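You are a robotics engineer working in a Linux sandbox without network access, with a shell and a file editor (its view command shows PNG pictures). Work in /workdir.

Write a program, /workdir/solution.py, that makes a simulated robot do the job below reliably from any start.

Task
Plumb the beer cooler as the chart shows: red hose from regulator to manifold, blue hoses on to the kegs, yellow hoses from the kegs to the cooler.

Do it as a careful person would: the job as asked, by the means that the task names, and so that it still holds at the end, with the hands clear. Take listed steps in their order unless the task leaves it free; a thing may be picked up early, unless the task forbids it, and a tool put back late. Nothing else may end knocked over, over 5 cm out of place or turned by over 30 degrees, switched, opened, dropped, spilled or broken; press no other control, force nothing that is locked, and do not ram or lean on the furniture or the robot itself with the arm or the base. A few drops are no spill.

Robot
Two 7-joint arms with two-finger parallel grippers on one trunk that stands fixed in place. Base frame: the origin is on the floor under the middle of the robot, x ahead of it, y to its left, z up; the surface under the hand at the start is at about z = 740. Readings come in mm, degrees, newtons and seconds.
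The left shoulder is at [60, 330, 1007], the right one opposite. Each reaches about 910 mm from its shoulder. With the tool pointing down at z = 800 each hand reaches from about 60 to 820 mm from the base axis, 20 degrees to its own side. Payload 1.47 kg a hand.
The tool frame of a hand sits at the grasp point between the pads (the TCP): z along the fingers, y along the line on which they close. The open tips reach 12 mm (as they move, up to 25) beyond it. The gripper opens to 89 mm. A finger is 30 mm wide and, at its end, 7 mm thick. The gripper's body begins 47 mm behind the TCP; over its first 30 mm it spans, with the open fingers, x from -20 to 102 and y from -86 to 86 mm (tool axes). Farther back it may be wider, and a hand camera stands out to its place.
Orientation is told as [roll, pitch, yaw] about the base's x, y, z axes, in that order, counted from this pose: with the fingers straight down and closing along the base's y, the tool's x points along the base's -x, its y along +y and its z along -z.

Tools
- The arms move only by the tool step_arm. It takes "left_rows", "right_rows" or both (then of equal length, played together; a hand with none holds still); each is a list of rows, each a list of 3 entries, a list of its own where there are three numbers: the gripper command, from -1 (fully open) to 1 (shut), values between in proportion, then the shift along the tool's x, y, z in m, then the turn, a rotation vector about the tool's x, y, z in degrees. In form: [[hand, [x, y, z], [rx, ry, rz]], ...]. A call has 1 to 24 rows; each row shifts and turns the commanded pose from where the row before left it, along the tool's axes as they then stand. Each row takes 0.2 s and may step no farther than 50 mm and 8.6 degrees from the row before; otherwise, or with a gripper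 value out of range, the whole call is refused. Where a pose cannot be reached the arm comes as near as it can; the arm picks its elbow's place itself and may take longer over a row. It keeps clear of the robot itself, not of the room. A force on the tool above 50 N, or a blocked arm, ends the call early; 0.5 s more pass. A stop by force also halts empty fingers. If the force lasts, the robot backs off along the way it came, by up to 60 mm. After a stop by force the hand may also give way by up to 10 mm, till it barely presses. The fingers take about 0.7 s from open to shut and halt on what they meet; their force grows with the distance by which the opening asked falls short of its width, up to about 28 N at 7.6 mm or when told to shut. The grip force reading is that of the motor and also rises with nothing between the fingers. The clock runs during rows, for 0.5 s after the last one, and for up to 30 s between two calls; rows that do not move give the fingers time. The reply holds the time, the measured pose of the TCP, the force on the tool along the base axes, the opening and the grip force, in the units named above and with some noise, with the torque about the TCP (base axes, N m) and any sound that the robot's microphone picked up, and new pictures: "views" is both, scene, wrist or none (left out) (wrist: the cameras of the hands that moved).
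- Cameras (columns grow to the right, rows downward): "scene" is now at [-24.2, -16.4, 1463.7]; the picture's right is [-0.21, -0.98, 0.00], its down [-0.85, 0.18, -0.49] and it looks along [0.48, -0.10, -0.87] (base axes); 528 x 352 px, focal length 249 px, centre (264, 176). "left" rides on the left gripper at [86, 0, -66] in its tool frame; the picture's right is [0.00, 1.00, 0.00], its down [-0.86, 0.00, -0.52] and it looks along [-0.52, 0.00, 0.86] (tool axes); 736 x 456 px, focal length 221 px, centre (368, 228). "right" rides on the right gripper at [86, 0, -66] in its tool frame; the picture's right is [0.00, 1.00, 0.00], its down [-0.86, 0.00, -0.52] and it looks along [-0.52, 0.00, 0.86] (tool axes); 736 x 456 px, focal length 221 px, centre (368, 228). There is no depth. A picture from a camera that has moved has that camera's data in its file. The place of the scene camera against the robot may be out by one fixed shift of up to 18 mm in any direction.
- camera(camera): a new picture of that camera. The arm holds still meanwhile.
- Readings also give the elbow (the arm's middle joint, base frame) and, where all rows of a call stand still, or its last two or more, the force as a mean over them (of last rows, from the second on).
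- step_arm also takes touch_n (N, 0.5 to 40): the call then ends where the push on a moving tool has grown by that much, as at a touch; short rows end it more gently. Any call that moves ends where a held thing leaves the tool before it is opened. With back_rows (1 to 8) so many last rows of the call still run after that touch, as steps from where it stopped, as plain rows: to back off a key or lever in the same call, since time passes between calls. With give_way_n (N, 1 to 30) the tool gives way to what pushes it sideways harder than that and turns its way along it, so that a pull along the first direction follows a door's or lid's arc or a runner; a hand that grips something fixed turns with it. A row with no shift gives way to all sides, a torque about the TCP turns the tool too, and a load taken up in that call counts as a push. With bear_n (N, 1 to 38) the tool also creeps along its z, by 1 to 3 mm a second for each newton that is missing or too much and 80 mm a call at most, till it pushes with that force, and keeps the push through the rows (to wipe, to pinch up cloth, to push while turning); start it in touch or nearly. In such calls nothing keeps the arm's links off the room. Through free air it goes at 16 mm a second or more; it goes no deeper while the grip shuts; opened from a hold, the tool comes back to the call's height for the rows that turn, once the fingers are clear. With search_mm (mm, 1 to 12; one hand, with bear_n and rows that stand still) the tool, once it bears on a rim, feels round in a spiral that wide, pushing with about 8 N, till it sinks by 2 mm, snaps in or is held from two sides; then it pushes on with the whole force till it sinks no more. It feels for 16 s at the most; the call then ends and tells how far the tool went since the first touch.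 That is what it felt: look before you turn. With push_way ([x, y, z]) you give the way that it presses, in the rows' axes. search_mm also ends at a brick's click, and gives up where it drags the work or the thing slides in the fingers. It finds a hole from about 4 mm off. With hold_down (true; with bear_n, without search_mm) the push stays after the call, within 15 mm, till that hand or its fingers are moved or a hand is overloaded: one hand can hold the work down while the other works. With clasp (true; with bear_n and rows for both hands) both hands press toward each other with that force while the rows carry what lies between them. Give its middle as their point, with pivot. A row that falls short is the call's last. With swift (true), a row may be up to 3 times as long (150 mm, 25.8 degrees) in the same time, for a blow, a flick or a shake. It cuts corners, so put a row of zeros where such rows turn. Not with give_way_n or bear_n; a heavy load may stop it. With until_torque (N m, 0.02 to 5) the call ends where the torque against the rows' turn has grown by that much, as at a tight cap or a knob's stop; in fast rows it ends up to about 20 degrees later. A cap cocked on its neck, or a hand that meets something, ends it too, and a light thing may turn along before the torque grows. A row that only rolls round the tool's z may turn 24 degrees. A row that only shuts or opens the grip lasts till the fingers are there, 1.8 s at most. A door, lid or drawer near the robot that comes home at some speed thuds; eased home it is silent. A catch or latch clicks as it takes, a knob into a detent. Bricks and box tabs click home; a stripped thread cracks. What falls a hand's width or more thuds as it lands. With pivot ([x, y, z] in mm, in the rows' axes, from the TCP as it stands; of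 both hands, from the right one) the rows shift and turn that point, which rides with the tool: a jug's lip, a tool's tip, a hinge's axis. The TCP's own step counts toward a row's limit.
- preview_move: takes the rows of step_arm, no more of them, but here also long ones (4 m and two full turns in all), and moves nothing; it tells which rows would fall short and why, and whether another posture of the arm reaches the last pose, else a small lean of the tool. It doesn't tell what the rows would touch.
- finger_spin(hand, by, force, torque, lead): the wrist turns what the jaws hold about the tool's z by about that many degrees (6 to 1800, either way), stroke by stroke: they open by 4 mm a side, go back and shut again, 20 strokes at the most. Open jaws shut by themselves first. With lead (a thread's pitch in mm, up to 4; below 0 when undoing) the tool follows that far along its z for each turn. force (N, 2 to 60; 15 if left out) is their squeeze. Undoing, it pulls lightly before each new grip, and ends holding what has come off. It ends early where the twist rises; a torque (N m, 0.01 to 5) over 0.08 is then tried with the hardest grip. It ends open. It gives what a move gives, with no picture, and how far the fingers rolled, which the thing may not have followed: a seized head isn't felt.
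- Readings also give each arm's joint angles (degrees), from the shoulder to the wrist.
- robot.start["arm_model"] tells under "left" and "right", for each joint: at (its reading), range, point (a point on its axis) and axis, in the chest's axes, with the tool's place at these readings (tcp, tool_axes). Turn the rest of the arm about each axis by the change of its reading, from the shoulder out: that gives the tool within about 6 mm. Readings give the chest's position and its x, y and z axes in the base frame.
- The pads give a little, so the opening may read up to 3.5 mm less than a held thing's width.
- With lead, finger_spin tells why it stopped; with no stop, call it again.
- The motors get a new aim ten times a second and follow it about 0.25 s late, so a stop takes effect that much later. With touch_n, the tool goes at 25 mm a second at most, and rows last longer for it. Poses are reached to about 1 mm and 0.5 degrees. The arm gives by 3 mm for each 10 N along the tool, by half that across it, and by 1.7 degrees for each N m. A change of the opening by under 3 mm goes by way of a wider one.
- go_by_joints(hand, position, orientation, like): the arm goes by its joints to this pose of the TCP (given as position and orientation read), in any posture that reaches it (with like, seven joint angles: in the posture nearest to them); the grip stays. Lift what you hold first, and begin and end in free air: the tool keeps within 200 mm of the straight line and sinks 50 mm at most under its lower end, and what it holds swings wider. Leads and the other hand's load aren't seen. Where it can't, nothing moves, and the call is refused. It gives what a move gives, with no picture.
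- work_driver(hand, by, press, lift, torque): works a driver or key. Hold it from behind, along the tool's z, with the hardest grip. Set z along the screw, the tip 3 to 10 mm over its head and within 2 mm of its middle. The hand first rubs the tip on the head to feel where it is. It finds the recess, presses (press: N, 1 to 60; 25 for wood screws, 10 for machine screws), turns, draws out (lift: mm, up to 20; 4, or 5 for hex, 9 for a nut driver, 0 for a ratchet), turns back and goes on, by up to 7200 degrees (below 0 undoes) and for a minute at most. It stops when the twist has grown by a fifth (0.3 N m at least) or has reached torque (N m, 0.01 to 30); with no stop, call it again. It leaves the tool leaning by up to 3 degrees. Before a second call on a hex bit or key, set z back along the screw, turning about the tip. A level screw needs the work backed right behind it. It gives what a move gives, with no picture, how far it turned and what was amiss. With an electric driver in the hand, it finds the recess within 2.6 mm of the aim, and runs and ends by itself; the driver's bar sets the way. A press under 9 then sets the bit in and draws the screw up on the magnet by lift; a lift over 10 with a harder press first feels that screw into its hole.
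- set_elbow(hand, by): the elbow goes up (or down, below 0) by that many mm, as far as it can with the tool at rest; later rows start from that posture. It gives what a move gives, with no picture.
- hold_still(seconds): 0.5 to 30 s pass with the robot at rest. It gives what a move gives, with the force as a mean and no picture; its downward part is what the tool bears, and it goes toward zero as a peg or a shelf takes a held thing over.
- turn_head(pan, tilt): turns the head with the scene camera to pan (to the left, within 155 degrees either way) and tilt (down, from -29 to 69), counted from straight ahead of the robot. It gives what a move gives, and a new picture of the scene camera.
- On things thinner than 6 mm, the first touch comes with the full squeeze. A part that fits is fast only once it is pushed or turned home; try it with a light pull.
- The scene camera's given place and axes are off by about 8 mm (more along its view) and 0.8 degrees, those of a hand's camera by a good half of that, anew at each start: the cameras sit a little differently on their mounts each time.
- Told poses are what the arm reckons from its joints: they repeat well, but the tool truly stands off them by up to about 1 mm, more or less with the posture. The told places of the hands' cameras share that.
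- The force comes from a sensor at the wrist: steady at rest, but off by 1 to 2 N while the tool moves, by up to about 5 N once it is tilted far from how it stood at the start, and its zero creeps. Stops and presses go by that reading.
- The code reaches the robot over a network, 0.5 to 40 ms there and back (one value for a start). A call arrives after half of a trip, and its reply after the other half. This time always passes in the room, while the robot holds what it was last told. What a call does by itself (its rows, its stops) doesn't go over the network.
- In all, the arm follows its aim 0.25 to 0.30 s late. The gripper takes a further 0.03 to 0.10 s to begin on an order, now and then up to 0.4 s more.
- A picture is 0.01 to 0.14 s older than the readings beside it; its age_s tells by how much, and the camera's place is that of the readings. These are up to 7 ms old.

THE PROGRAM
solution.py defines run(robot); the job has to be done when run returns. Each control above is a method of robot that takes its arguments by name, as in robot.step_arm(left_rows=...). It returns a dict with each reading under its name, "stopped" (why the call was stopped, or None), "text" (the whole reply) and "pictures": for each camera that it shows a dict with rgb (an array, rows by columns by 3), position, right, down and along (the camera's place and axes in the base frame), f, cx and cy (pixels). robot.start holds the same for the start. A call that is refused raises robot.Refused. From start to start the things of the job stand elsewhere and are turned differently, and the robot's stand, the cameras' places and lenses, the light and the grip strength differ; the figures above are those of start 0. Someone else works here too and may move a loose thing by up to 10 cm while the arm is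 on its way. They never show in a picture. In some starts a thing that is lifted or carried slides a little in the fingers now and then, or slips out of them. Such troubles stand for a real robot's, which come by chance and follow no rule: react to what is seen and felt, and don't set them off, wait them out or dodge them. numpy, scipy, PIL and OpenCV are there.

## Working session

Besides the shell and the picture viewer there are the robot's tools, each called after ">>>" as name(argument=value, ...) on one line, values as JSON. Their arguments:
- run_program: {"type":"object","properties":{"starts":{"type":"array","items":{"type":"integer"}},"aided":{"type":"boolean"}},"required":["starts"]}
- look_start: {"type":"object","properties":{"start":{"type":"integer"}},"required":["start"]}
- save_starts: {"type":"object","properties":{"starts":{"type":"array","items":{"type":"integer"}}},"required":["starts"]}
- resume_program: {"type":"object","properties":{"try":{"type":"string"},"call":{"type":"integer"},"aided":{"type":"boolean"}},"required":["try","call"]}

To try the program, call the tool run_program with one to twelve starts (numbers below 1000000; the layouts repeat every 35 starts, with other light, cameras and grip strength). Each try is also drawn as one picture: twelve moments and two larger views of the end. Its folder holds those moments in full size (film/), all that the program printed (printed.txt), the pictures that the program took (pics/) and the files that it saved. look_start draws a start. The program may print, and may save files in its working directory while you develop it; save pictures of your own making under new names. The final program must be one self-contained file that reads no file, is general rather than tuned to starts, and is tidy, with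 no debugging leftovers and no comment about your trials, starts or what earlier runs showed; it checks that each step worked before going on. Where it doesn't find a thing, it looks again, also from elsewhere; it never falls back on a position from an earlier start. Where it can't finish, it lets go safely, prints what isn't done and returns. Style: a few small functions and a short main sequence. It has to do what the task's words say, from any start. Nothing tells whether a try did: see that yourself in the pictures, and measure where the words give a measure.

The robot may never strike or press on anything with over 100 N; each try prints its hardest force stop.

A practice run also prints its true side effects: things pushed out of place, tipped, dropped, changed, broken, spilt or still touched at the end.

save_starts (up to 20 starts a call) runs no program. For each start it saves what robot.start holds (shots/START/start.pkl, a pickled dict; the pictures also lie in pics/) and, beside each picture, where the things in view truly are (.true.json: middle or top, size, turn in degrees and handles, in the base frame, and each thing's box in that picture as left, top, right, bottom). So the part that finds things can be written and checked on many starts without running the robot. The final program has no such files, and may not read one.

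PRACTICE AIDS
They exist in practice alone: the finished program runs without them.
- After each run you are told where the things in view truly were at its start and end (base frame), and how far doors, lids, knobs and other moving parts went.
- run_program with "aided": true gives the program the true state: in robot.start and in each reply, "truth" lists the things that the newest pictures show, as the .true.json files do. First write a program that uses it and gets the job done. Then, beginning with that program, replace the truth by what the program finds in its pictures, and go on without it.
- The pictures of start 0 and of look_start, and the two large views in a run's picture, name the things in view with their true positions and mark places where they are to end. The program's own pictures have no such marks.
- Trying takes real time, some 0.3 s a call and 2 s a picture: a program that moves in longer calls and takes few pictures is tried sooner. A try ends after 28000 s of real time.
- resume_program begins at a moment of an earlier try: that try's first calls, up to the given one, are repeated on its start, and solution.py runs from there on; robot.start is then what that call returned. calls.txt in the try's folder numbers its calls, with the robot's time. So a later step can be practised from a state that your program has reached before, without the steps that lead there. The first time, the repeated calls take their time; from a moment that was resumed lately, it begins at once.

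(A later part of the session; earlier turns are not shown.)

View /workdir/v/sc0.png

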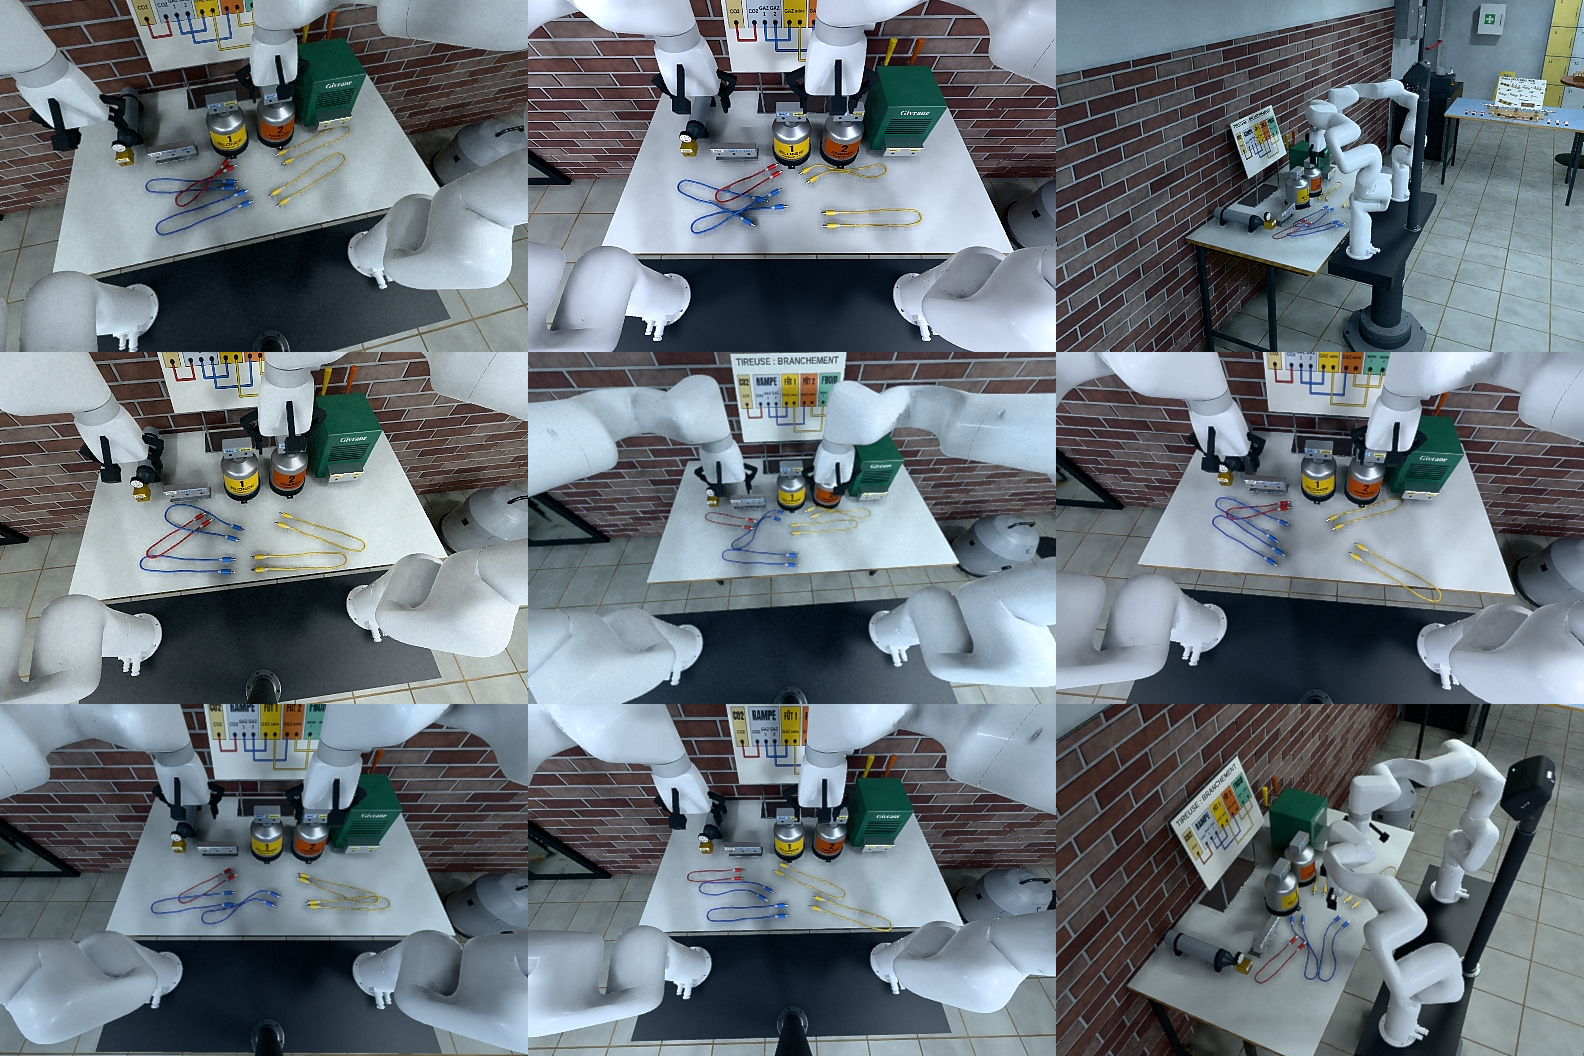

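View /workdir/v/sc1.png

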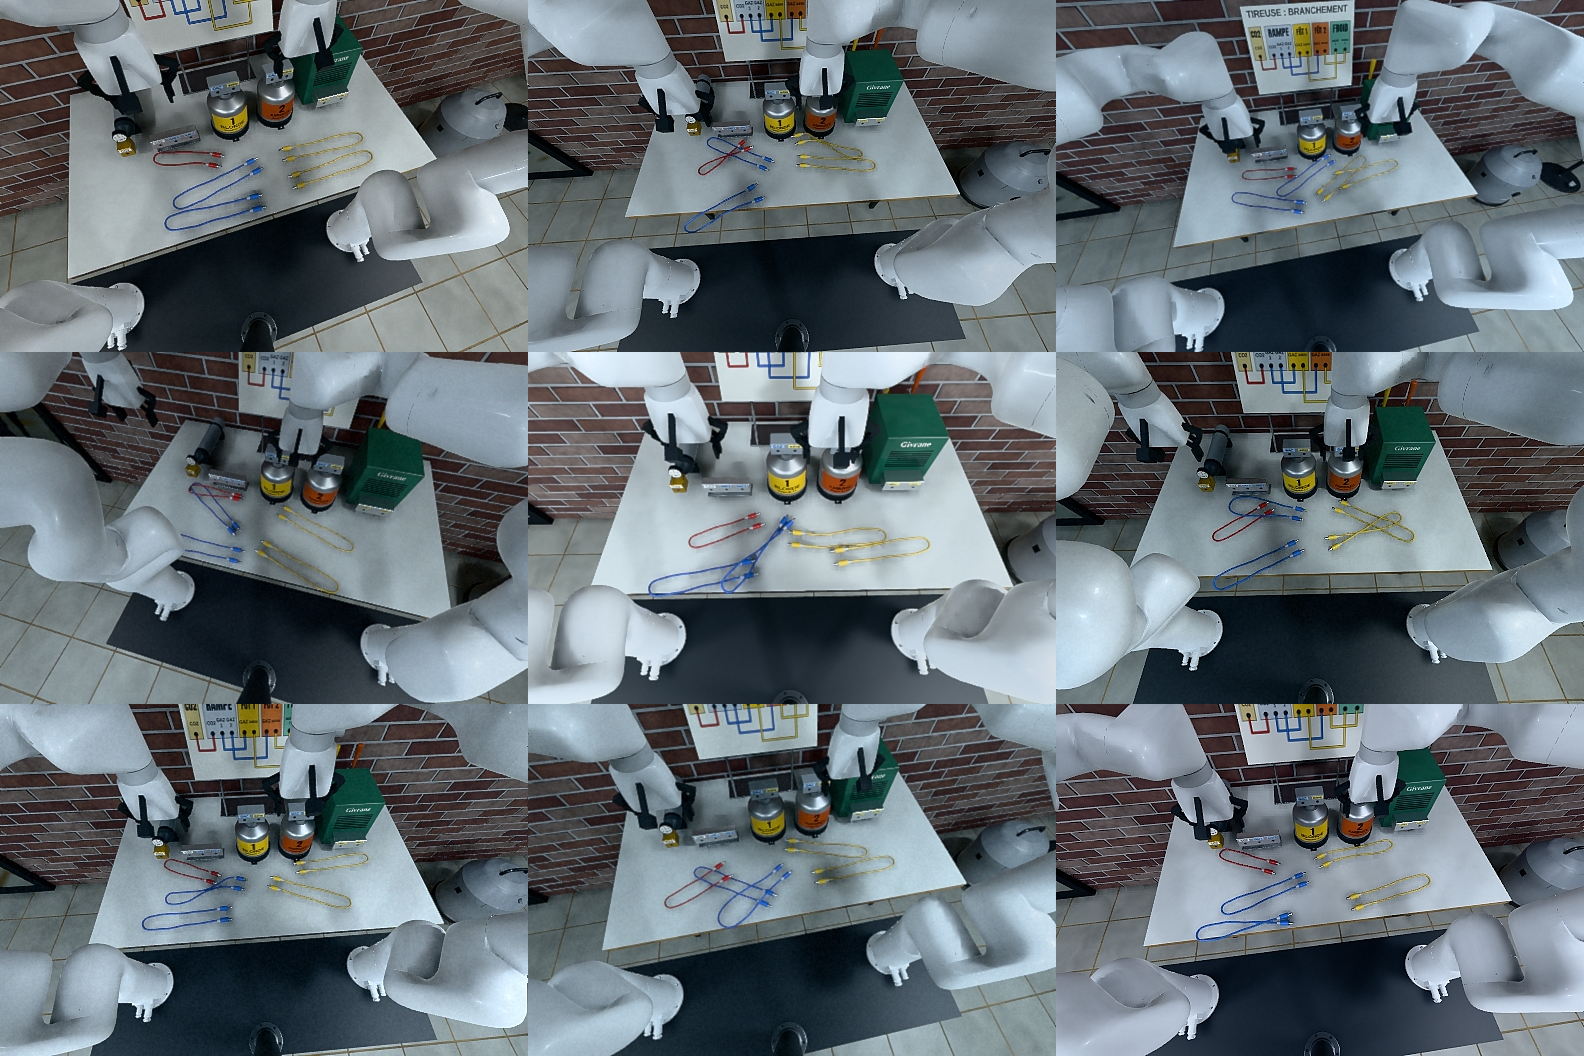

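View /workdir/v/sc2.png

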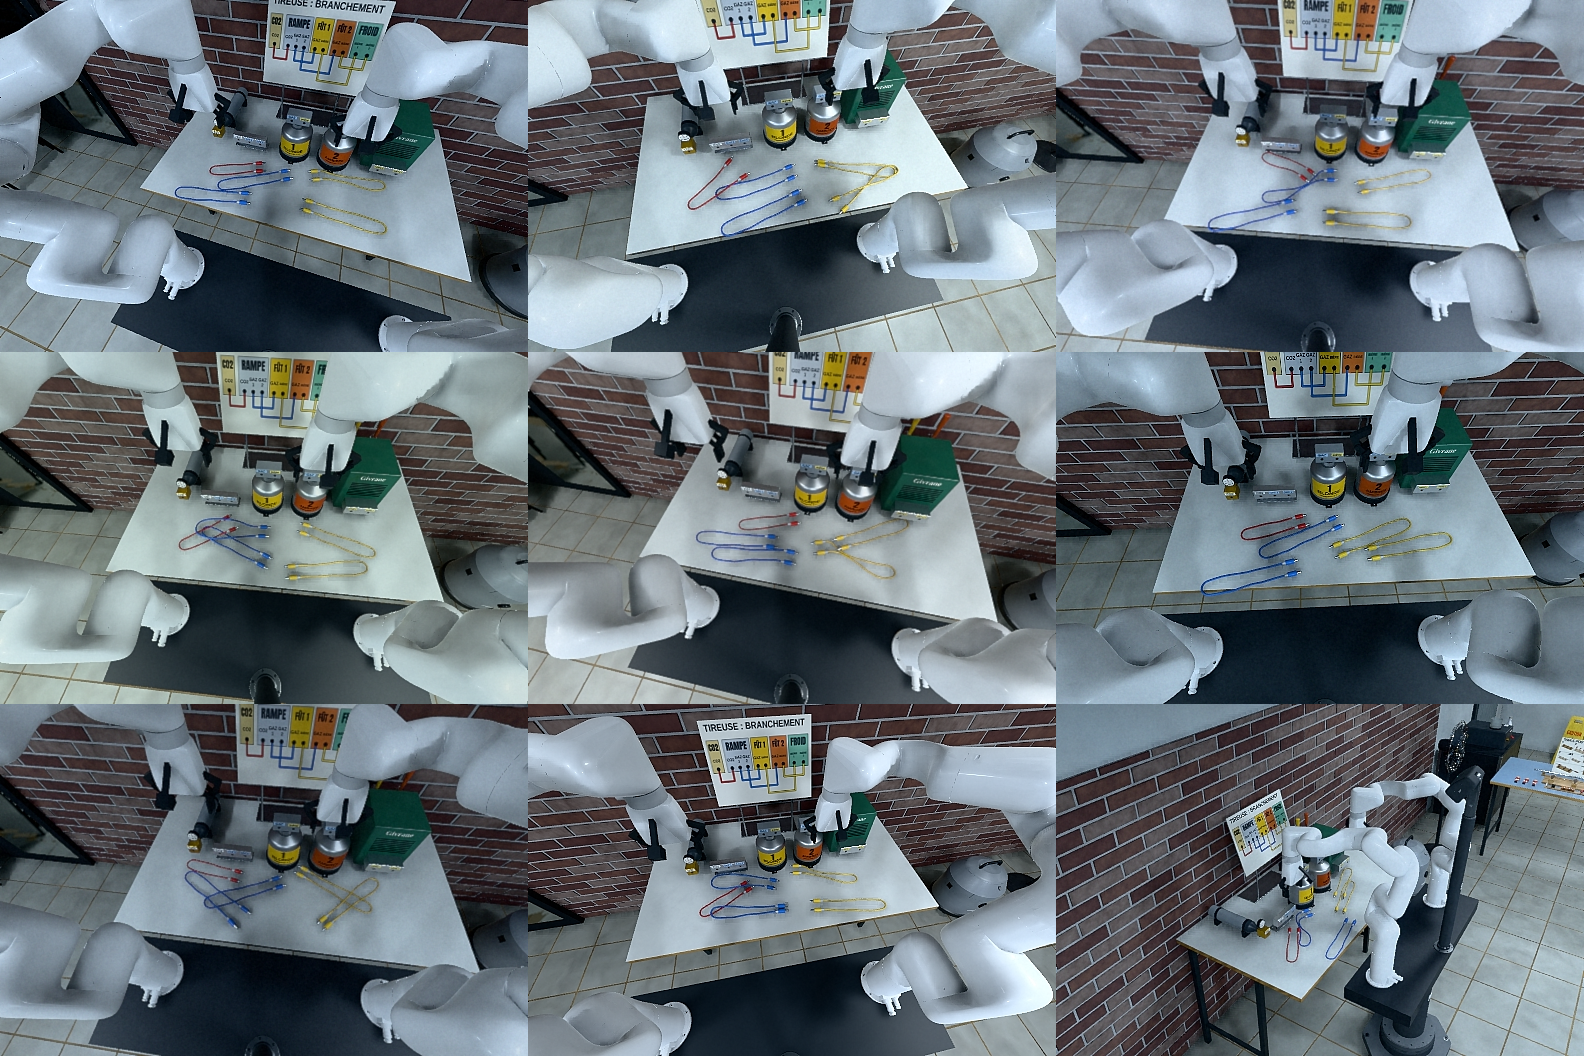

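View /workdir/v/sc3.png

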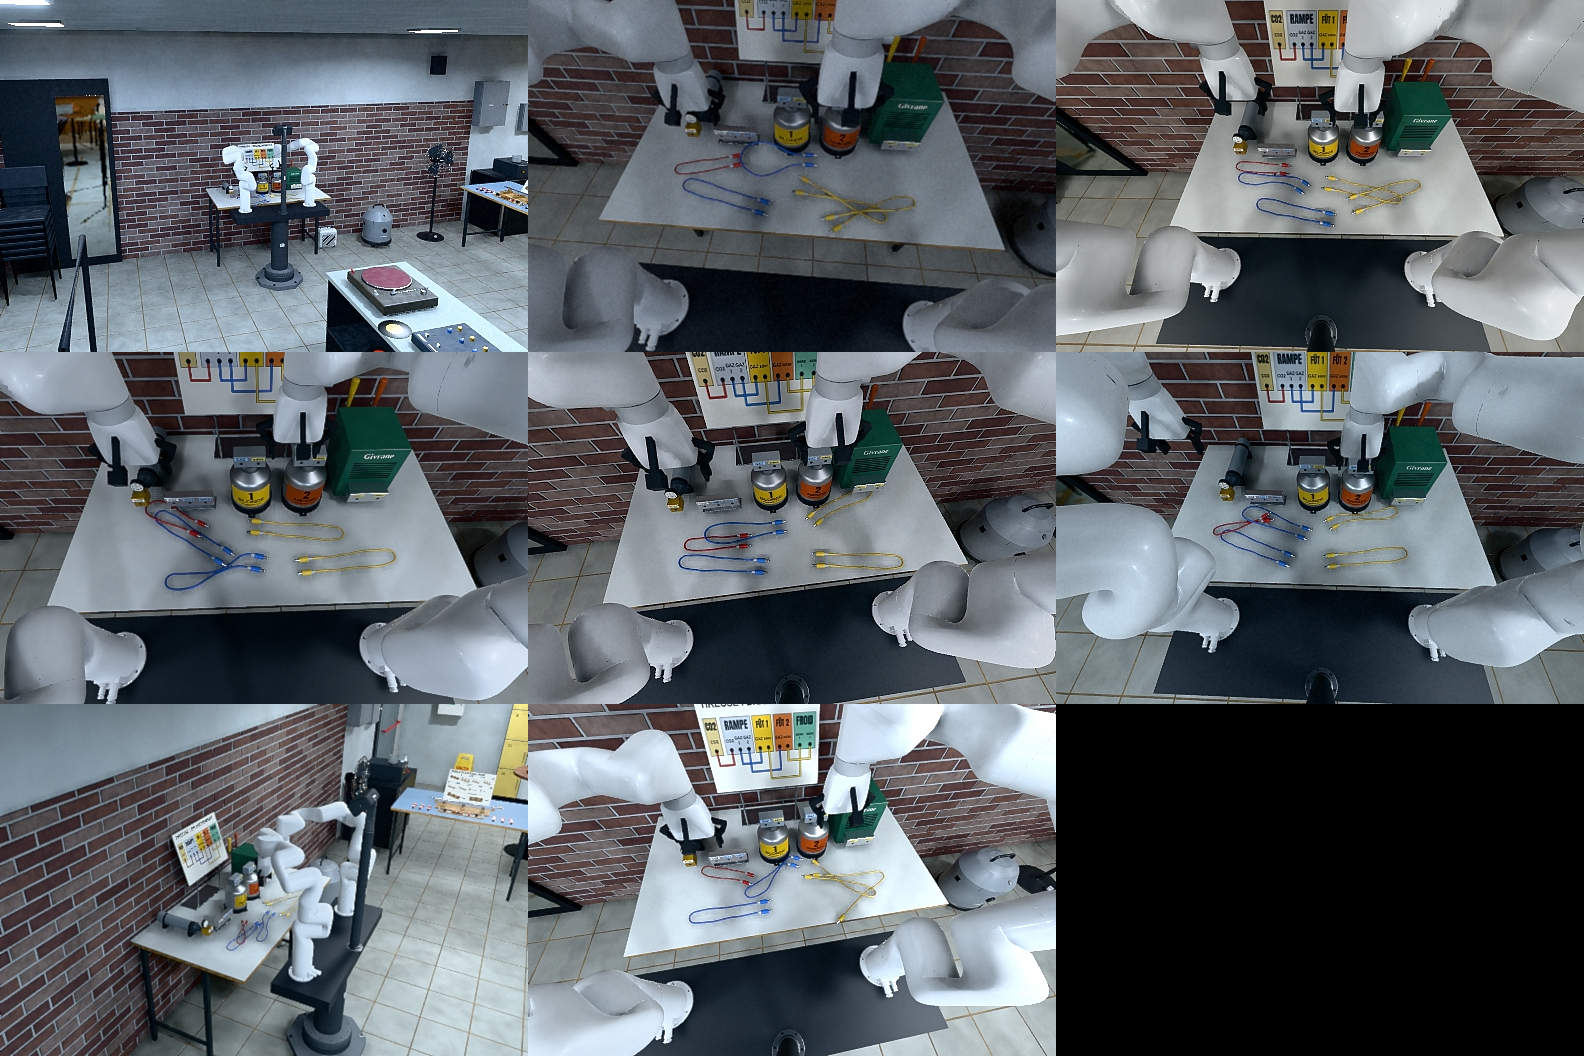

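```bash
cd /workdir; python3 -c "
import json,pickle,numpy as np
for s in range(35):
    st=pickle.load(open(f'shots/{s}/start.pkl','rb'))
    p=st['pictures']
    th=json.load(open(f'shots/{s}/pics/000_scene.true.json'))['things']
    pl=np.array([t['centre'] for t in th if 'plug' in t['name']])
    print(s,p['scene']['position'],p['scene']['f'],p['scene']['rgb'].shape[:2],p['left']['f'],p['right']['f'],p['left']['rgb'].shape[:2],st.get('head pan, tilt'),st['chest position'],len(pl),pl.min(0),pl.max(0), set(t['name'] for t in th if 'hose' not in t['name']))
"
```

```text
0 [ -24.2  -16.4 1463.7] 248.9 (352, 528) 220.8 220.8 (456, 736) [-11.9, 60.8] [-0.1, -0.0, 1007.2] 10 [ 268. -181.  748.] [454.  31. 749.] set()
1 [-1.8900e+01 -1.0000e-01  1.4669e+03] 255.7 (352, 528) 220.8 220.8 (456, 736) [0.0, 58.6] [0.1, -0.0, 1007.0] 10 [ 260. -118.  748.] [475. 132. 753.] set()
2 [-559.5 2159.7 1930.5] 483.6 (352, 528) 220.8 220.8 (456, 736) None [0.1, 0.0, 1007.2] 10 [ 236. -111.  748.] [459. 198. 749.] set()
3 [ -24.6  -10.  1462.4] 239.9 (352, 528) 220.8 220.8 (456, 736) [-7.4, 61.8] [0.0, 0.1, 1007.1] 10 [ 212. -142.  748.] [431. 161. 749.] set()
4 [ -14.5   -5.6 1471.4] 204.2 (352, 528) 220.8 220.8 (456, 736) [-3.7, 55.5] [0.1, 0.1, 1006.9] 10 [ 311. -148.  748.] [580. 146. 749.] set()
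5 [ -20.3    7.3 1465.9] 234.4 (352, 528) 220.8 220.8 (456, 736) [5.2, 59.3] [-0.1, 0.0, 1006.9] 10 [ 271. -115.  748.] [511. 186. 749.] set()
6 [-2.0700e+01  1.4000e+00  1.4653e+03] 211.3 (352, 528) 220.8 220.8 (456, 736) [1.0, 59.7] [0.2, 0.0, 1007.0] 10 [ 281. -166.  748.] [436. 155. 748.] set()
7 [-2.2200e+01 -7.0000e-01  1.4639e+03] 201.2 (352, 528) 220.8 220.8 (456, 736) [-0.5, 60.7] [0.0, -0.2, 1007.0] 10 [ 229. -110.  748.] [455. 214. 748.] set()
8 [  23.1 1103.7 2227.7] 483.6 (352, 528) 220.8 220.8 (456, 736) None [-0.2, 0.0, 1007.1] 10 [ 376. -128.  748.] [576. 164. 748.] set()
9 [ -29.9  -24.5 1460.8] 248.8 (352, 528) 220.8 220.8 (456, 736) [-18.8, 63.0] [-0.1, -0.1, 1007.1] 10 [ 206. -254.  748.] [432.  -1. 748.] set()
10 [ -21.1   -6.4 1465.1] 218.8 (352, 528) 220.8 220.8 (456, 736) [-4.6, 59.8] [0.1, 0.1, 1006.9] 10 [308. -86. 748.] [593. 162. 755.] set()
11 [ -16.3  -16.9 1471.2] 205.2 (352, 528) 220.8 220.8 (456, 736) [-11.2, 55.8] [0.0, 0.1, 1007.1] 10 [ 331. -201.  748.] [583.  18. 754.] set()
12 [ -25.5   19.6 1463.1] 217.9 (352, 528) 220.8 220.8 (456, 736) [14.4, 61.2] [0.0, 0.0, 1007.0] 10 [205.  36. 748.] [476. 247. 749.] set()
13 [ -23.    -1.6 1463.3] 267.3 (352, 528) 220.8 220.8 (456, 736) [-1.2, 61.2] [-0.0, -0.1, 1007.0] 10 [ 224. -158.  748.] [425. 120. 748.] set()
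14 [ -21.1   -2.2 1464.9] 234.3 (352, 528) 220.8 220.8 (456, 736) [-1.6, 60.0] [-0.3, 0.1, 1007.1] 10 [ 301. -119.  748.] [505. 191. 749.] set()
15 [ -21.8   -5.8 1464.4] 220.0 (352, 528) 220.8 220.8 (456, 736) [-4.2, 60.3] [-0.1, -0.0, 1007.1] 10 [ 247. -182.  748.] [460. 168. 748.] set()
16 [ -24.3  -15.  1463.3] 239.6 (352, 528) 220.8 220.8 (456, 736) [-10.9, 61.1] [-0.1, -0.1, 1006.9] 10 [ 284. -195.  748.] [520. 148. 754.] set()
17 [ -22.5  -10.4 1464.2] 236.6 (352, 528) 220.8 220.8 (456, 736) [-7.5, 60.5] [0.2, -0.0, 1007.1] 10 [ 244. -170.  748.] [487. 120. 750.] set()
18 [ -17.3   25.5 1472.4] 213.8 (352, 528) 220.8 220.8 (456, 736) [16.8, 55.0] [-0.1, 0.1, 1007.1] 10 [333. -18. 748.] [555. 234. 748.] set()
19 [ -26.   -15.7 1462.1] 220.0 (352, 528) 220.8 220.8 (456, 736) [-11.7, 62.0] [-0.1, -0.0, 1007.2] 10 [ 186. -259.  748.] [457. 118. 749.] set()
20 [ -22.2    5.7 1464.2] 212.8 (352, 528) 220.8 220.8 (456, 736) [4.1, 60.5] [-0.1, -0.0, 1007.1] 10 [ 224. -136.  748.] [434. 137. 749.] set()
21 [ -21.8    8.5 1464.7] 207.6 (352, 528) 220.8 220.8 (456, 736) [6.1, 60.1] [0.1, -0.1, 1007.1] 10 [ 219. -118.  748.] [446. 212. 749.] set()
22 [ -22.1   16.1 1465.4] 224.9 (352, 528) 220.8 220.8 (456, 736) [11.4, 59.6] [-0.2, 0.0, 1006.9] 10 [ 258. -104.  748.] [458. 162. 749.] set()
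23 [ -19.5   -4.2 1466.5] 237.8 (352, 528) 220.8 220.8 (456, 736) [-2.9, 58.9] [-0.1, -0.1, 1007.0] 10 [ 267. -187.  748.] [484.  88. 748.] set()
24 [ -19.5   10.2 1466.9] 221.8 (352, 528) 220.8 220.8 (456, 736) [7.1, 58.6] [-0.0, -0.0, 1007.1] 10 [ 241. -176.  748.] [497. 172. 749.] set()
25 [ -13.6  -16.6 1473.9] 204.4 (352, 528) 220.8 220.8 (456, 736) [-10.7, 54.0] [-0.1, 0.1, 1007.0] 10 [ 350. -199.  748.] [592.  90. 748.] set()
26 [-488.1 1739.6 2206.2] 483.6 (352, 528) 220.8 220.8 (456, 736) None [-0.1, 0.0, 1006.9] 10 [ 328. -109.  748.] [579. 283. 748.] set()
27 [-4197.7  1436.1  2230.9] 483.6 (352, 528) 220.8 220.8 (456, 736) None [0.1, -0.1, 1007.0] 10 [ 263. -151.  748.] [522. 169. 749.] set()
28 [ -14.9    5.9 1471.1] 265.1 (352, 528) 220.8 220.8 (456, 736) [3.9, 55.7] [0.0, 0.1, 1007.1] 10 [ 302. -107.  748.] [575. 237. 750.] set()
29 [-2.0700e+01  1.3000e+00  1.4653e+03] 201.6 (352, 528) 220.8 220.8 (456, 736) [0.9, 59.7] [-0.2, 0.0, 1007.0] 10 [ 212. -133.  748.] [465. 164. 748.] set()
30 [ -19.4   -3.3 1466.6] 267.9 (352, 528) 220.8 220.8 (456, 736) [-2.3, 58.8] [0.1, 0.0, 1007.2] 10 [ 269. -154.  748.] [451. 180. 749.] set()
31 [ -22.5  -10.2 1464.2] 227.1 (352, 528) 220.8 220.8 (456, 736) [-7.3, 60.5] [0.0, 0.2, 1007.0] 10 [ 236. -163.  748.] [436. 113. 748.] set()
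32 [ -21.     3.2 1465.1] 214.1 (352, 528) 220.8 220.8 (456, 736) [2.3, 59.9] [0.0, -0.1, 1007.1] 10 [244. -37. 748.] [450. 244. 750.] set()
33 [-618.3 2092.4 2259.9] 483.6 (352, 528) 220.8 220.8 (456, 736) None [0.1, -0.0, 1006.9] 10 [ 337. -182.  748.] [531.  80. 750.] set()
34 [ -18.9  -14.3 1468. ] 206.9 (352, 528) 220.8 220.8 (456, 736) [-9.8, 57.8] [0.1, 0.0, 1006.8] 10 [ 237. -253.  748.] [542.  84. 750.] set()
```

```bash
cd /workdir; cat > lib0.py <<'EOF'
import numpy as np, cv2, pickle, time
from scipy.spatial.transform import Rotation as Rot
R0=np.diag([-1.,1.,-1.])
def rpy(r,p,y): return Rot.from_euler('xyz',[r,p,y],degrees=True).as_matrix()@R0
class Arm:
    def __init__(s,robot,side):
        s.robot=robot; s.side=side; s.grip=-1.; s.take(robot.start); s.sync()
    def take(s,r):
        s.r=r; s.p=np.array(r[s.side+'_position'],float); s.R=rpy(*r[s.side+'_orientation'])
        s.gap=r[s.side+'_finger_gap']; s.force=np.array(r[s.side+'_wrist_force'])
    def sync(s): s.cp,s.cR=s.p.copy(),s.R.copy()
    def rows(s,p,R,mm=45,deg=8):
        p=np.array(p,float); rv=Rot.from_matrix(s.cR.T@R).as_rotvec()
        n=int(max(1,np.ceil(np.linalg.norm(p-s.cp)/mm),np.ceil(np.degrees(np.linalg.norm(rv))/deg)))
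        d=(p-s.cp)/n; dR=Rot.from_rotvec(rv/n).as_matrix(); out=[]; Rc=s.cR
        for i in range(n):
            out.append([s.grip,(Rc.T@d/1000).tolist(),np.degrees(rv/n).tolist()]); Rc=Rc@dR
        s.cp,s.cR=p,R
        return out
    def play(s,rows,**k):
        for i in range(0,len(rows),24):
            r=s.robot.step_arm(**{s.side+'_rows':rows[i:i+24]},**k); s.take(r)
            if r['stopped']: print('STOP',r['stopped']); s.sync(); break
        return r
    def go(s,p,R=None,mm=45,deg=8,**k):
        R=s.cR if R is None else R
        r=s.play(s.rows(p,R,mm,deg),**k)
        print(s.side,'go',np.round(p,1),'->',s.p,r[s.side+'_orientation'],'F',s.force,'gap',s.gap,r[s.side+'_joint angles'],'t',r['time'])
        return r
    def hand(s,g,n=1):
        s.grip=g; r=s.play([[g,[0,0,0],[0,0,0]]]*n); print('hand',g,s.gap,r[s.side+'_finger_force'],s.force); return r
    def look(s):
        return s.robot.camera(camera=s.side)
EOF
cat lib0.py > solution.py; cat >> solution.py <<'EOF'
def run(robot):
    L=Arm(robot,'left'); R=Arm(robot,'right')
    t=time.time()
    r=R.go([330,-330,1000],rpy(0,0,0)); print(r['text']); print(R.look()['text'])
    L.go([380,230,900],rpy(0,0,0)); L.look()
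    L.go([460,280,830],rpy(0,-20,0)); L.look()
    L.go([460,150,830],rpy(0,-20,0)); L.look()
    L.go([420,0,950],rpy(0,-20,0)); L.look()
    L.go([480,0,950],rpy(0,-20,0)); L.look()
    L.go([520,0,1150],rpy(0,-50,0)); L.look()
    L.go([300,100,950],rpy(0,25,0)); L.look()
    L.go([300,10,830],rpy(0,0,-90)); L.look()
    L.hand(0.3); L.look()
    L.hand(0.0); L.hand(0.5); L.hand(0.7);L.hand(1); L.look()
    L.go([330,330,1000],rpy(0,0,0))
    R.go([440,-300,830],rpy(0,-20,0)); R.look()
    R.go([420,-150,950],rpy(0,-20,0)); R.look()
    R.go([480,-150,950],rpy(0,-20,0)); R.look()
    R.go([300,-150,950],rpy(0,25,0)); R.look()
    R.go([330,50,1000],rpy(0,-50,90)); R.look()
    robot.camera(camera='scene')
    print(time.time()-t)
EOF
```

```text
(no output)
```

>>> run_program(starts=[0], aided=true)

```text
start 0: the program ran to its end; ended at 33 s after 37 calls; force stops 0; side effects: none; picture: runs/003_start0/film.png
truly, at the start (base frame, mm): red hose middle [382.0, 126.0, 748.0]; red hose plug middle [454.0, 31.0, 749.0], turned -87.0 degrees; red hose plug middle [431.0, 16.0, 748.0], turned -159.0 degrees; blue hose middle [401.0, 181.0, 744.0]; blue hose plug middle [356.0, 31.0, 748.0], turned 90.0 degrees; blue hose plug middle [380.0, 24.0, 748.0], turned 147.0 degrees; blue hose middle [285.0, 147.0, 744.0]; blue hose plug middle [289.0, -11.0, 748.0], turned 162.0 degrees; blue hose plug middle [331.0, -5.0, 748.0], turned 46.0 degrees; yellow hose middle [477.0, -326.0, 744.0]; yellow hose plug middle [412.0, -181.0, 748.0], turned 41.0 degrees; yellow hose plug middle [453.0, -170.0, 748.0], turned 141.0 degrees; yellow hose middle [347.0, -265.0, 744.0]; yellow hose plug middle [268.0, -127.0, 748.0], turned 47.0 degrees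; yellow hose plug middle [307.0, -111.0, 748.0], turned 146.0 degrees
truly, at the end (base frame, mm): red hose middle [382.0, 126.0, 748.0]; red hose plug middle [454.0, 31.0, 749.0], turned -87.0 degrees; red hose plug middle [431.0, 16.0, 748.0], turned -159.0 degrees; blue hose middle [401.0, 181.0, 744.0]; blue hose plug middle [356.0, 31.0, 748.0], turned 90.0 degrees; blue hose plug middle [380.0, 24.0, 748.0], turned 147.0 degrees; blue hose middle [285.0, 147.0, 744.0]; blue hose plug middle [289.0, -11.0, 748.0], turned 162.0 degrees; blue hose plug middle [331.0, -5.0, 748.0], turned 46.0 degrees; yellow hose middle [477.0, -326.0, 744.0]; yellow hose plug middle [412.0, -181.0, 748.0], turned 41.0 degrees; yellow hose plug middle [453.0, -170.0, 748.0], turned 141.0 degrees; yellow hose middle [347.0, -265.0, 744.0]; yellow hose plug middle [268.0, -127.0, 748.0], turned 47.0 degrees; yellow hose plug middle [307.0, -111.0, 748.0], turned 146.0 degrees
bout the tool's z of: [360.0, -80.0]
chest position: [-0.1, -0.0, 1007.2]
chest axes: [[1.0, -0.0001, 0.0], [0.0001, 1.0, 0.0], [0.0, 0.0, 1.0]]
head pan, tilt: [-11.9, 60.8]
taken
left go [380 230 900] -> [379.5 229.9 900. ] [0.2, -0.1, 0.0] F [-0.1 -0.1 -0.1] gap 88.9 [83.3, -44.5, -60.6, 146.8, -42.1, 66.0, -128.2] t 3.4
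left go [460 280 830] -> [460.6 279.6 830. ] [-0.1, -19.6, 0.0] F [ 0.2  0.  -0.2] gap 88.9 [84.4, -32.8, -83.4, 151.2, -74.1, 32.5, -118.8] t 4.6
left go [460 150 830] -> [460.5 150.4 830. ] [0.1, -19.8, 0.2] F [ 0.1 -0.1 -0.1] gap 88.9 [116.8, -24.2, -93.1, 143.7, -68.1, 33.3, -101.9] t 5.8
left go [420   0 950] -> [4.198e+02 3.000e-01 9.501e+02] [0.0, -19.9, 0.1] F [ 0.4  0.1 -0.1] gap 88.9 [130.3, -19.9, -77.3, 126.6, -45.2, 53.7, -101.8] t 7.3
left go [480   0 950] -> [4.804e+02 1.000e-01 9.501e+02] [-0.1, -19.8, 0.1] F [-0.2 -0.1 -0.5] gap 88.9 [147.2, -20.3, -98.7, 118.1, -44.7, 52.5, -108.2] t 8.5
left go [ 520    0 1150] -> [ 520.3    0.  1149.9] [0.2, -50.0, -0.2] F [-0.3 -0.4 -0.5] gap 88.9 [114.8, -17.1, -59.6, 111.1, -65.3, 59.2, -101.0] t 10.2
left go [300 100 950] -> [299.7 100.8 949.7] [-0.3, 25.0, -0.1] F [0.  0.2 0. ] gap 88.9 [120.3, -45.0, -72.3, 128.2, -20.9, 84.0, -115.2] t 12.8
left go [300  10 830] -> [299.3   9.9 829.4] [-0.1, 0.1, -90.1] F [-0.2  0.2 -0.2] gap 88.9 [145.8, -54.4, -87.3, 136.8, -62.2, 66.6, -172.5] t 15.9
hand 0.3 30.8 0.2 [ 0.   0.  -0.2]
hand 0.0 44.8 0.1 [ 0.   0.1 -0.2]
hand 0.5 21.7 0.0 [-0.1  0.  -0.1]
hand 0.7 13.7 0.1 [ 0.   0.1 -0.2]
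hand 1 0.0 22.5 [ 0.  -0.1 -0.3]
left go [ 330  330 1000] -> [ 329.6  330.  1000.4] [0.1, 0.1, 0.1] F [ 0.  -0.8 -0.8] gap 0.0 [72.3, -70.3, -44.2, 142.6, -41.6, 98.4, -132.9] t 23.8
right go [ 440 -300  830] -> [ 440.4 -299.7  830.6] [-0.3, -19.7, -0.1] F [0.3 0.2 0.2] gap 88.9 [38.2, -12.1, -40.2, 160.4, -38.5, 11.5, -145.9] t 25.3
right go [ 420 -150  950] -> [ 419.7 -150.   950. ] [-0.3, -20.0, -0.1] F [-0.1  0.  -0.3] gap 88.9 [49.6, -24.1, -18.3, 147.5, -27.8, 41.5, -129.4] t 26.9
right go [ 480 -150  950] -> [ 480.4 -149.4  949.6] [-0.3, -19.8, 0.0] F [ 0.1  0.3 -0.2] gap 88.9 [50.3, -13.1, -23.7, 138.4, -23.4, 38.0, -137.0] t 27.9
right go [ 300 -150  950] -> [ 299.9 -150.2  950.3] [-0.1, 25.0, -0.1] F [ 0.1 -0.1 -0.2] gap 88.9 [59.2, -15.8, -29.0, 133.3, 5.5, 82.0, -149.2] t 29.6
right go [ 330   50 1000] -> [ 329.5   50.8 1000.1] [0.3, -50.0, 89.9] F [0.  0.3 0.2] gap 88.9 [129.2, -89.9, -72.9, 143.4, -79.6, 50.1, -175.2] t 33.0
32.24392366409302
```

```bash
cd /workdir; ls -R runs/003_start0 | head -100; head -c 3500 runs/003_start0/printed.txt; cat runs/003_start0/calls.txt | head
```

```text
runs/003_start0:
calls.txt
film
film.png
pics
printed.txt
solution.py

runs/003_start0/film:
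00_0s.png
01_6s.png
02_6s.png
03_13s.png
04_18s.png
05_18s.png
06_24s.png
07_24s.png
08_30s.png
09_33s.png
10_33s.png
11_33s.png

runs/003_start0/pics:
000_left.json
000_left.png
000_right.json
000_right.png
000_scene.json
000_scene.png
002_right.json
002_right.png
004_left.json
004_left.png
006_left.json
006_left.png
009_left.json
009_left.png
011_left.json
011_left.png
013_left.json
013_left.png
015_left.json
015_left.png
018_left.json
018_left.png
020_left.json
020_left.png
022_left.json
022_left.png
028_left.json
028_left.png
032_right.json
032_right.png
034_right.json
034_right.png
036_right.json
036_right.png
039_right.json
039_right.png
041_right.json
041_right.png
042_scene.json
042_scene.png
right go [ 330 -330 1000] -> [ 329.4 -330.1 1000.5] [0.1, 0.0, -0.1] F [-0.3  0.2 -0.1] gap 88.9 [37.3, -48.6, -27.6, 145.9, -20.6, 79.9, -158.0] t 1.9
time: 1.9
left_position: [381.1, 263.2, 1068.2]
left_orientation: [0.1, -0.2, 0.0]
left_wrist_force: [-0.1, -0.2, -0.1]
left_torque: [0.04, 0.0, 0.0]
left_finger_gap: 88.9
left_finger_force: 0.2
left_joint angles: [80.1, -49.1, -43.9, 125.5, -31.9, 93.6, -134.3]
left_elbow: [62.1, 530.0, 1227.1]
right_position: [329.4, -330.1, 1000.5]
right_orientation: [0.1, 0.0, -0.1]
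right_wrist_force: [-0.3, 0.2, -0.1]
right_torque: [-0.04, -0.04, 0.0]
right_finger_gap: 88.9
right_finger_force: 0.1
right_joint angles: [37.3, -48.6, -27.6, 145.9, -20.6, 79.9, -158.0]
right_elbow: [-76.0, -464.1, 1236.0]
right joints allow a turn about the tool's z of: [360.0, -80.0]
chest position: [-0.1, -0.0, 1007.2]
chest axes: [[1.0, -0.0001, 0.0], [0.0001, 1.0, 0.0], [0.0, 0.0, 1.0]]
head pan, tilt: [-11.9, 60.8]
taken
left go [380 230 900] -> [379.5 229.9 900. ] [0.2, -0.1, 0.0] F [-0.1 -0.1 -0.1] gap 88.9 [83.3, -44.5, -60.6, 146.8, -42.1, 66.0, -128.2] t 3.4
left go [460 280 830] -> [460.6 279.6 830. ] [-0.1, -19.6, 0.0] F [ 0.2  0.  -0.2] gap 88.9 [84.4, -32.8, -83.4, 151.2, -74.1, 32.5, -118.8] t 4.6
left go [460 150 830] -> [460.5 150.4 830. ] [0.1, -19.8, 0.2] F [ 0.1 -0.1 -0.1] gap 88.9 [116.8, -24.2, -93.1, 143.7, -68.1, 33.3, -101.9] t 5.8
left go [420   0 950] -> [4.198e+02 3.000e-01 9.501e+02] [0.0, -19.9, 0.1] F [ 0.4  0.1 -0.1] gap 88.9 [130.3, -19.9, -77.3, 126.6, -45.2, 53.7, -101.8] t 7.3
left go [480   0 950] -> [4.804e+02 1.000e-01 9.501e+02] [-0.1, -19.8, 0.1] F [-0.2 -0.1 -0.5] gap 88.9 [147.2, -20.3, -98.7, 118.1, -44.7, 52.5, -108.2] t 8.5
left go [ 520    0 1150] -> [ 520.3    0.  1149.9] [0.2, -50.0, -0.2] F [-0.3 -0.4 -0.5] gap 88.9 [114.8, -17.1, -59.6, 111.1, -65.3, 59.2, -101.0] t 10.2
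left go [300 100 950] -> [299.7 100.8 949.7] [-0.3, 25.0, -0.1] F [0.  0.2 0. ] gap 88.9 [120.3, -45.0, -72.3, 128.2, -20.9, 84.0, -115.2] t 12.8
left go [300  10 830] -> [299.3   9.9 829.4] [-0.1, 0.1, -90.1] F [-0.2  0.2 -0.2] gap 88.9 [145.8, -54.4, -87.3, 136.8, -62.2, 66.6, -172.5] t 15.9
hand 0.3 30.8 0.2 [ 0.   0.  -0.2]
hand 0.0 44.8 0.1 [ 0.   0.1 -0.2]
hand 0.5 21.7 0.0 [-0.1  0.  -0.1]
hand 0.7 13.7 0.1 [ 0.   0.1 -0.2]
hand 1 0.0 22.5 [ 0.  -0.1 -0.3]
left go [ 330  330 1000] -> [ 329.6  330.  1000.4] [0.1, 0.1, 0.1] F [ 0.  -0.8 -0.8] gap 0.0 [72.3, -70.3, -44.2, 142.6, -41.6, 98.4, -132.9] t 23.8
right go [ 440 -300  830] -> [ 440.4 -299.7  830.6] [-0.3, -19.7, -0.1] F [0.3 0.2 0.2] gap 88.9 [38.2, -12.1, -40.2, 160.4, -38.5, 11.5, -145.9] t 25.3
right go [ 420 -150  950] -> [ 419.7 -150.   950. ] [-0.3, -20.0, -0.1] F [-0.1  0.  -0.3] gap 88.9 [49.6, -24.1, -18.3, 147.5, -27.8, 41.5, -129.4] t 26.9
right go [ 480 -150  950] -> [ 480.4 -149.4  949.6] [-0.3, -19.8, 0.0] F [ 0.1  0.3 -0.2] gap 88.9 [50.3, -13.1, -23.7, 138.4, -23.4, 38.0, -137.0] t 27.9
right go [ 300 -150  950] -> [ 299.9 -150.2  950.3] [-0.1, 25.0, -0.1] F [ 0.1 -0.1 -0.2] gap 88.9 [59.2, -15.8, -29.0, 133.3, 5.5, 82.0, -149.2] t 29.6
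right go [ 330   50 1000] -> [ 329.5   50.8 1000.1] [0.3, -50.0, 89.9] F [0.  0.3 0.2] gap 88.9 [129.2, -89.9, -72.9, 143.4, -79.6, 50.1, -175.2] t 33.0
32.24392366409302
1 1.9 s step_arm
2 1.9 s camera
3 3.4 s step_arm
4 3.5 s camera
5 4.6 s step_arm
6 4.6 s camera
7 5.8 s step_arm
8 5.8 s camera
9 7.3 s step_arm
10 7.4 s camera
```

```bash
cd /workdir; cat > mont.py <<'EOF'
import sys
from PIL import Image, ImageDraw
def mont(files,out,cols=2,crop=None,scale=1):
    ims=[]
    for f in files:
        im=Image.open(f).convert('RGB') if isinstance(f,str) else Image.fromarray(f)
        if crop: im=im.crop(crop)
        if scale!=1: im=im.resize((int(im.width*scale),int(im.height*scale)),Image.BICUBIC)
        if isinstance(f,str): ImageDraw.Draw(im).text((2,2),f.replace('runs/','').replace('pics/',''),fill=(255,0,255))
        ims.append(im)
    w=max(i.width for i in ims);h=max(i.height for i in ims)
    W=Image.new('RGB',(w*cols,h*((len(ims)+cols-1)//cols)))
    for i,im in enumerate(ims): W.paste(im,(w*(i%cols),h*(i//cols)))
    W.save(out)
if __name__=='__main__':
    import argparse
    a=argparse.ArgumentParser(); a.add_argument('f',nargs='+'); a.add_argument('-o',default='v/m.png'); a.add_argument('-c',type=int,default=2); a.add_argument('-s',type=float,default=1); a.add_argument('-b')
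    a=a.parse_args(); mont(a.f,a.o,a.c,tuple(map(int,a.b.split(','))) if a.b else None,a.s)
EOF
P=runs/003_start0/pics; python3 mont.py $P/{006,009,013,015}_left.png $P/{032,036}_right.png -o v/m.png;  python3 mont.py $P/{018,020,022,028}_left.png $P/{039,041}_right.png -o v/m2.png
```

```text
(no output)
```

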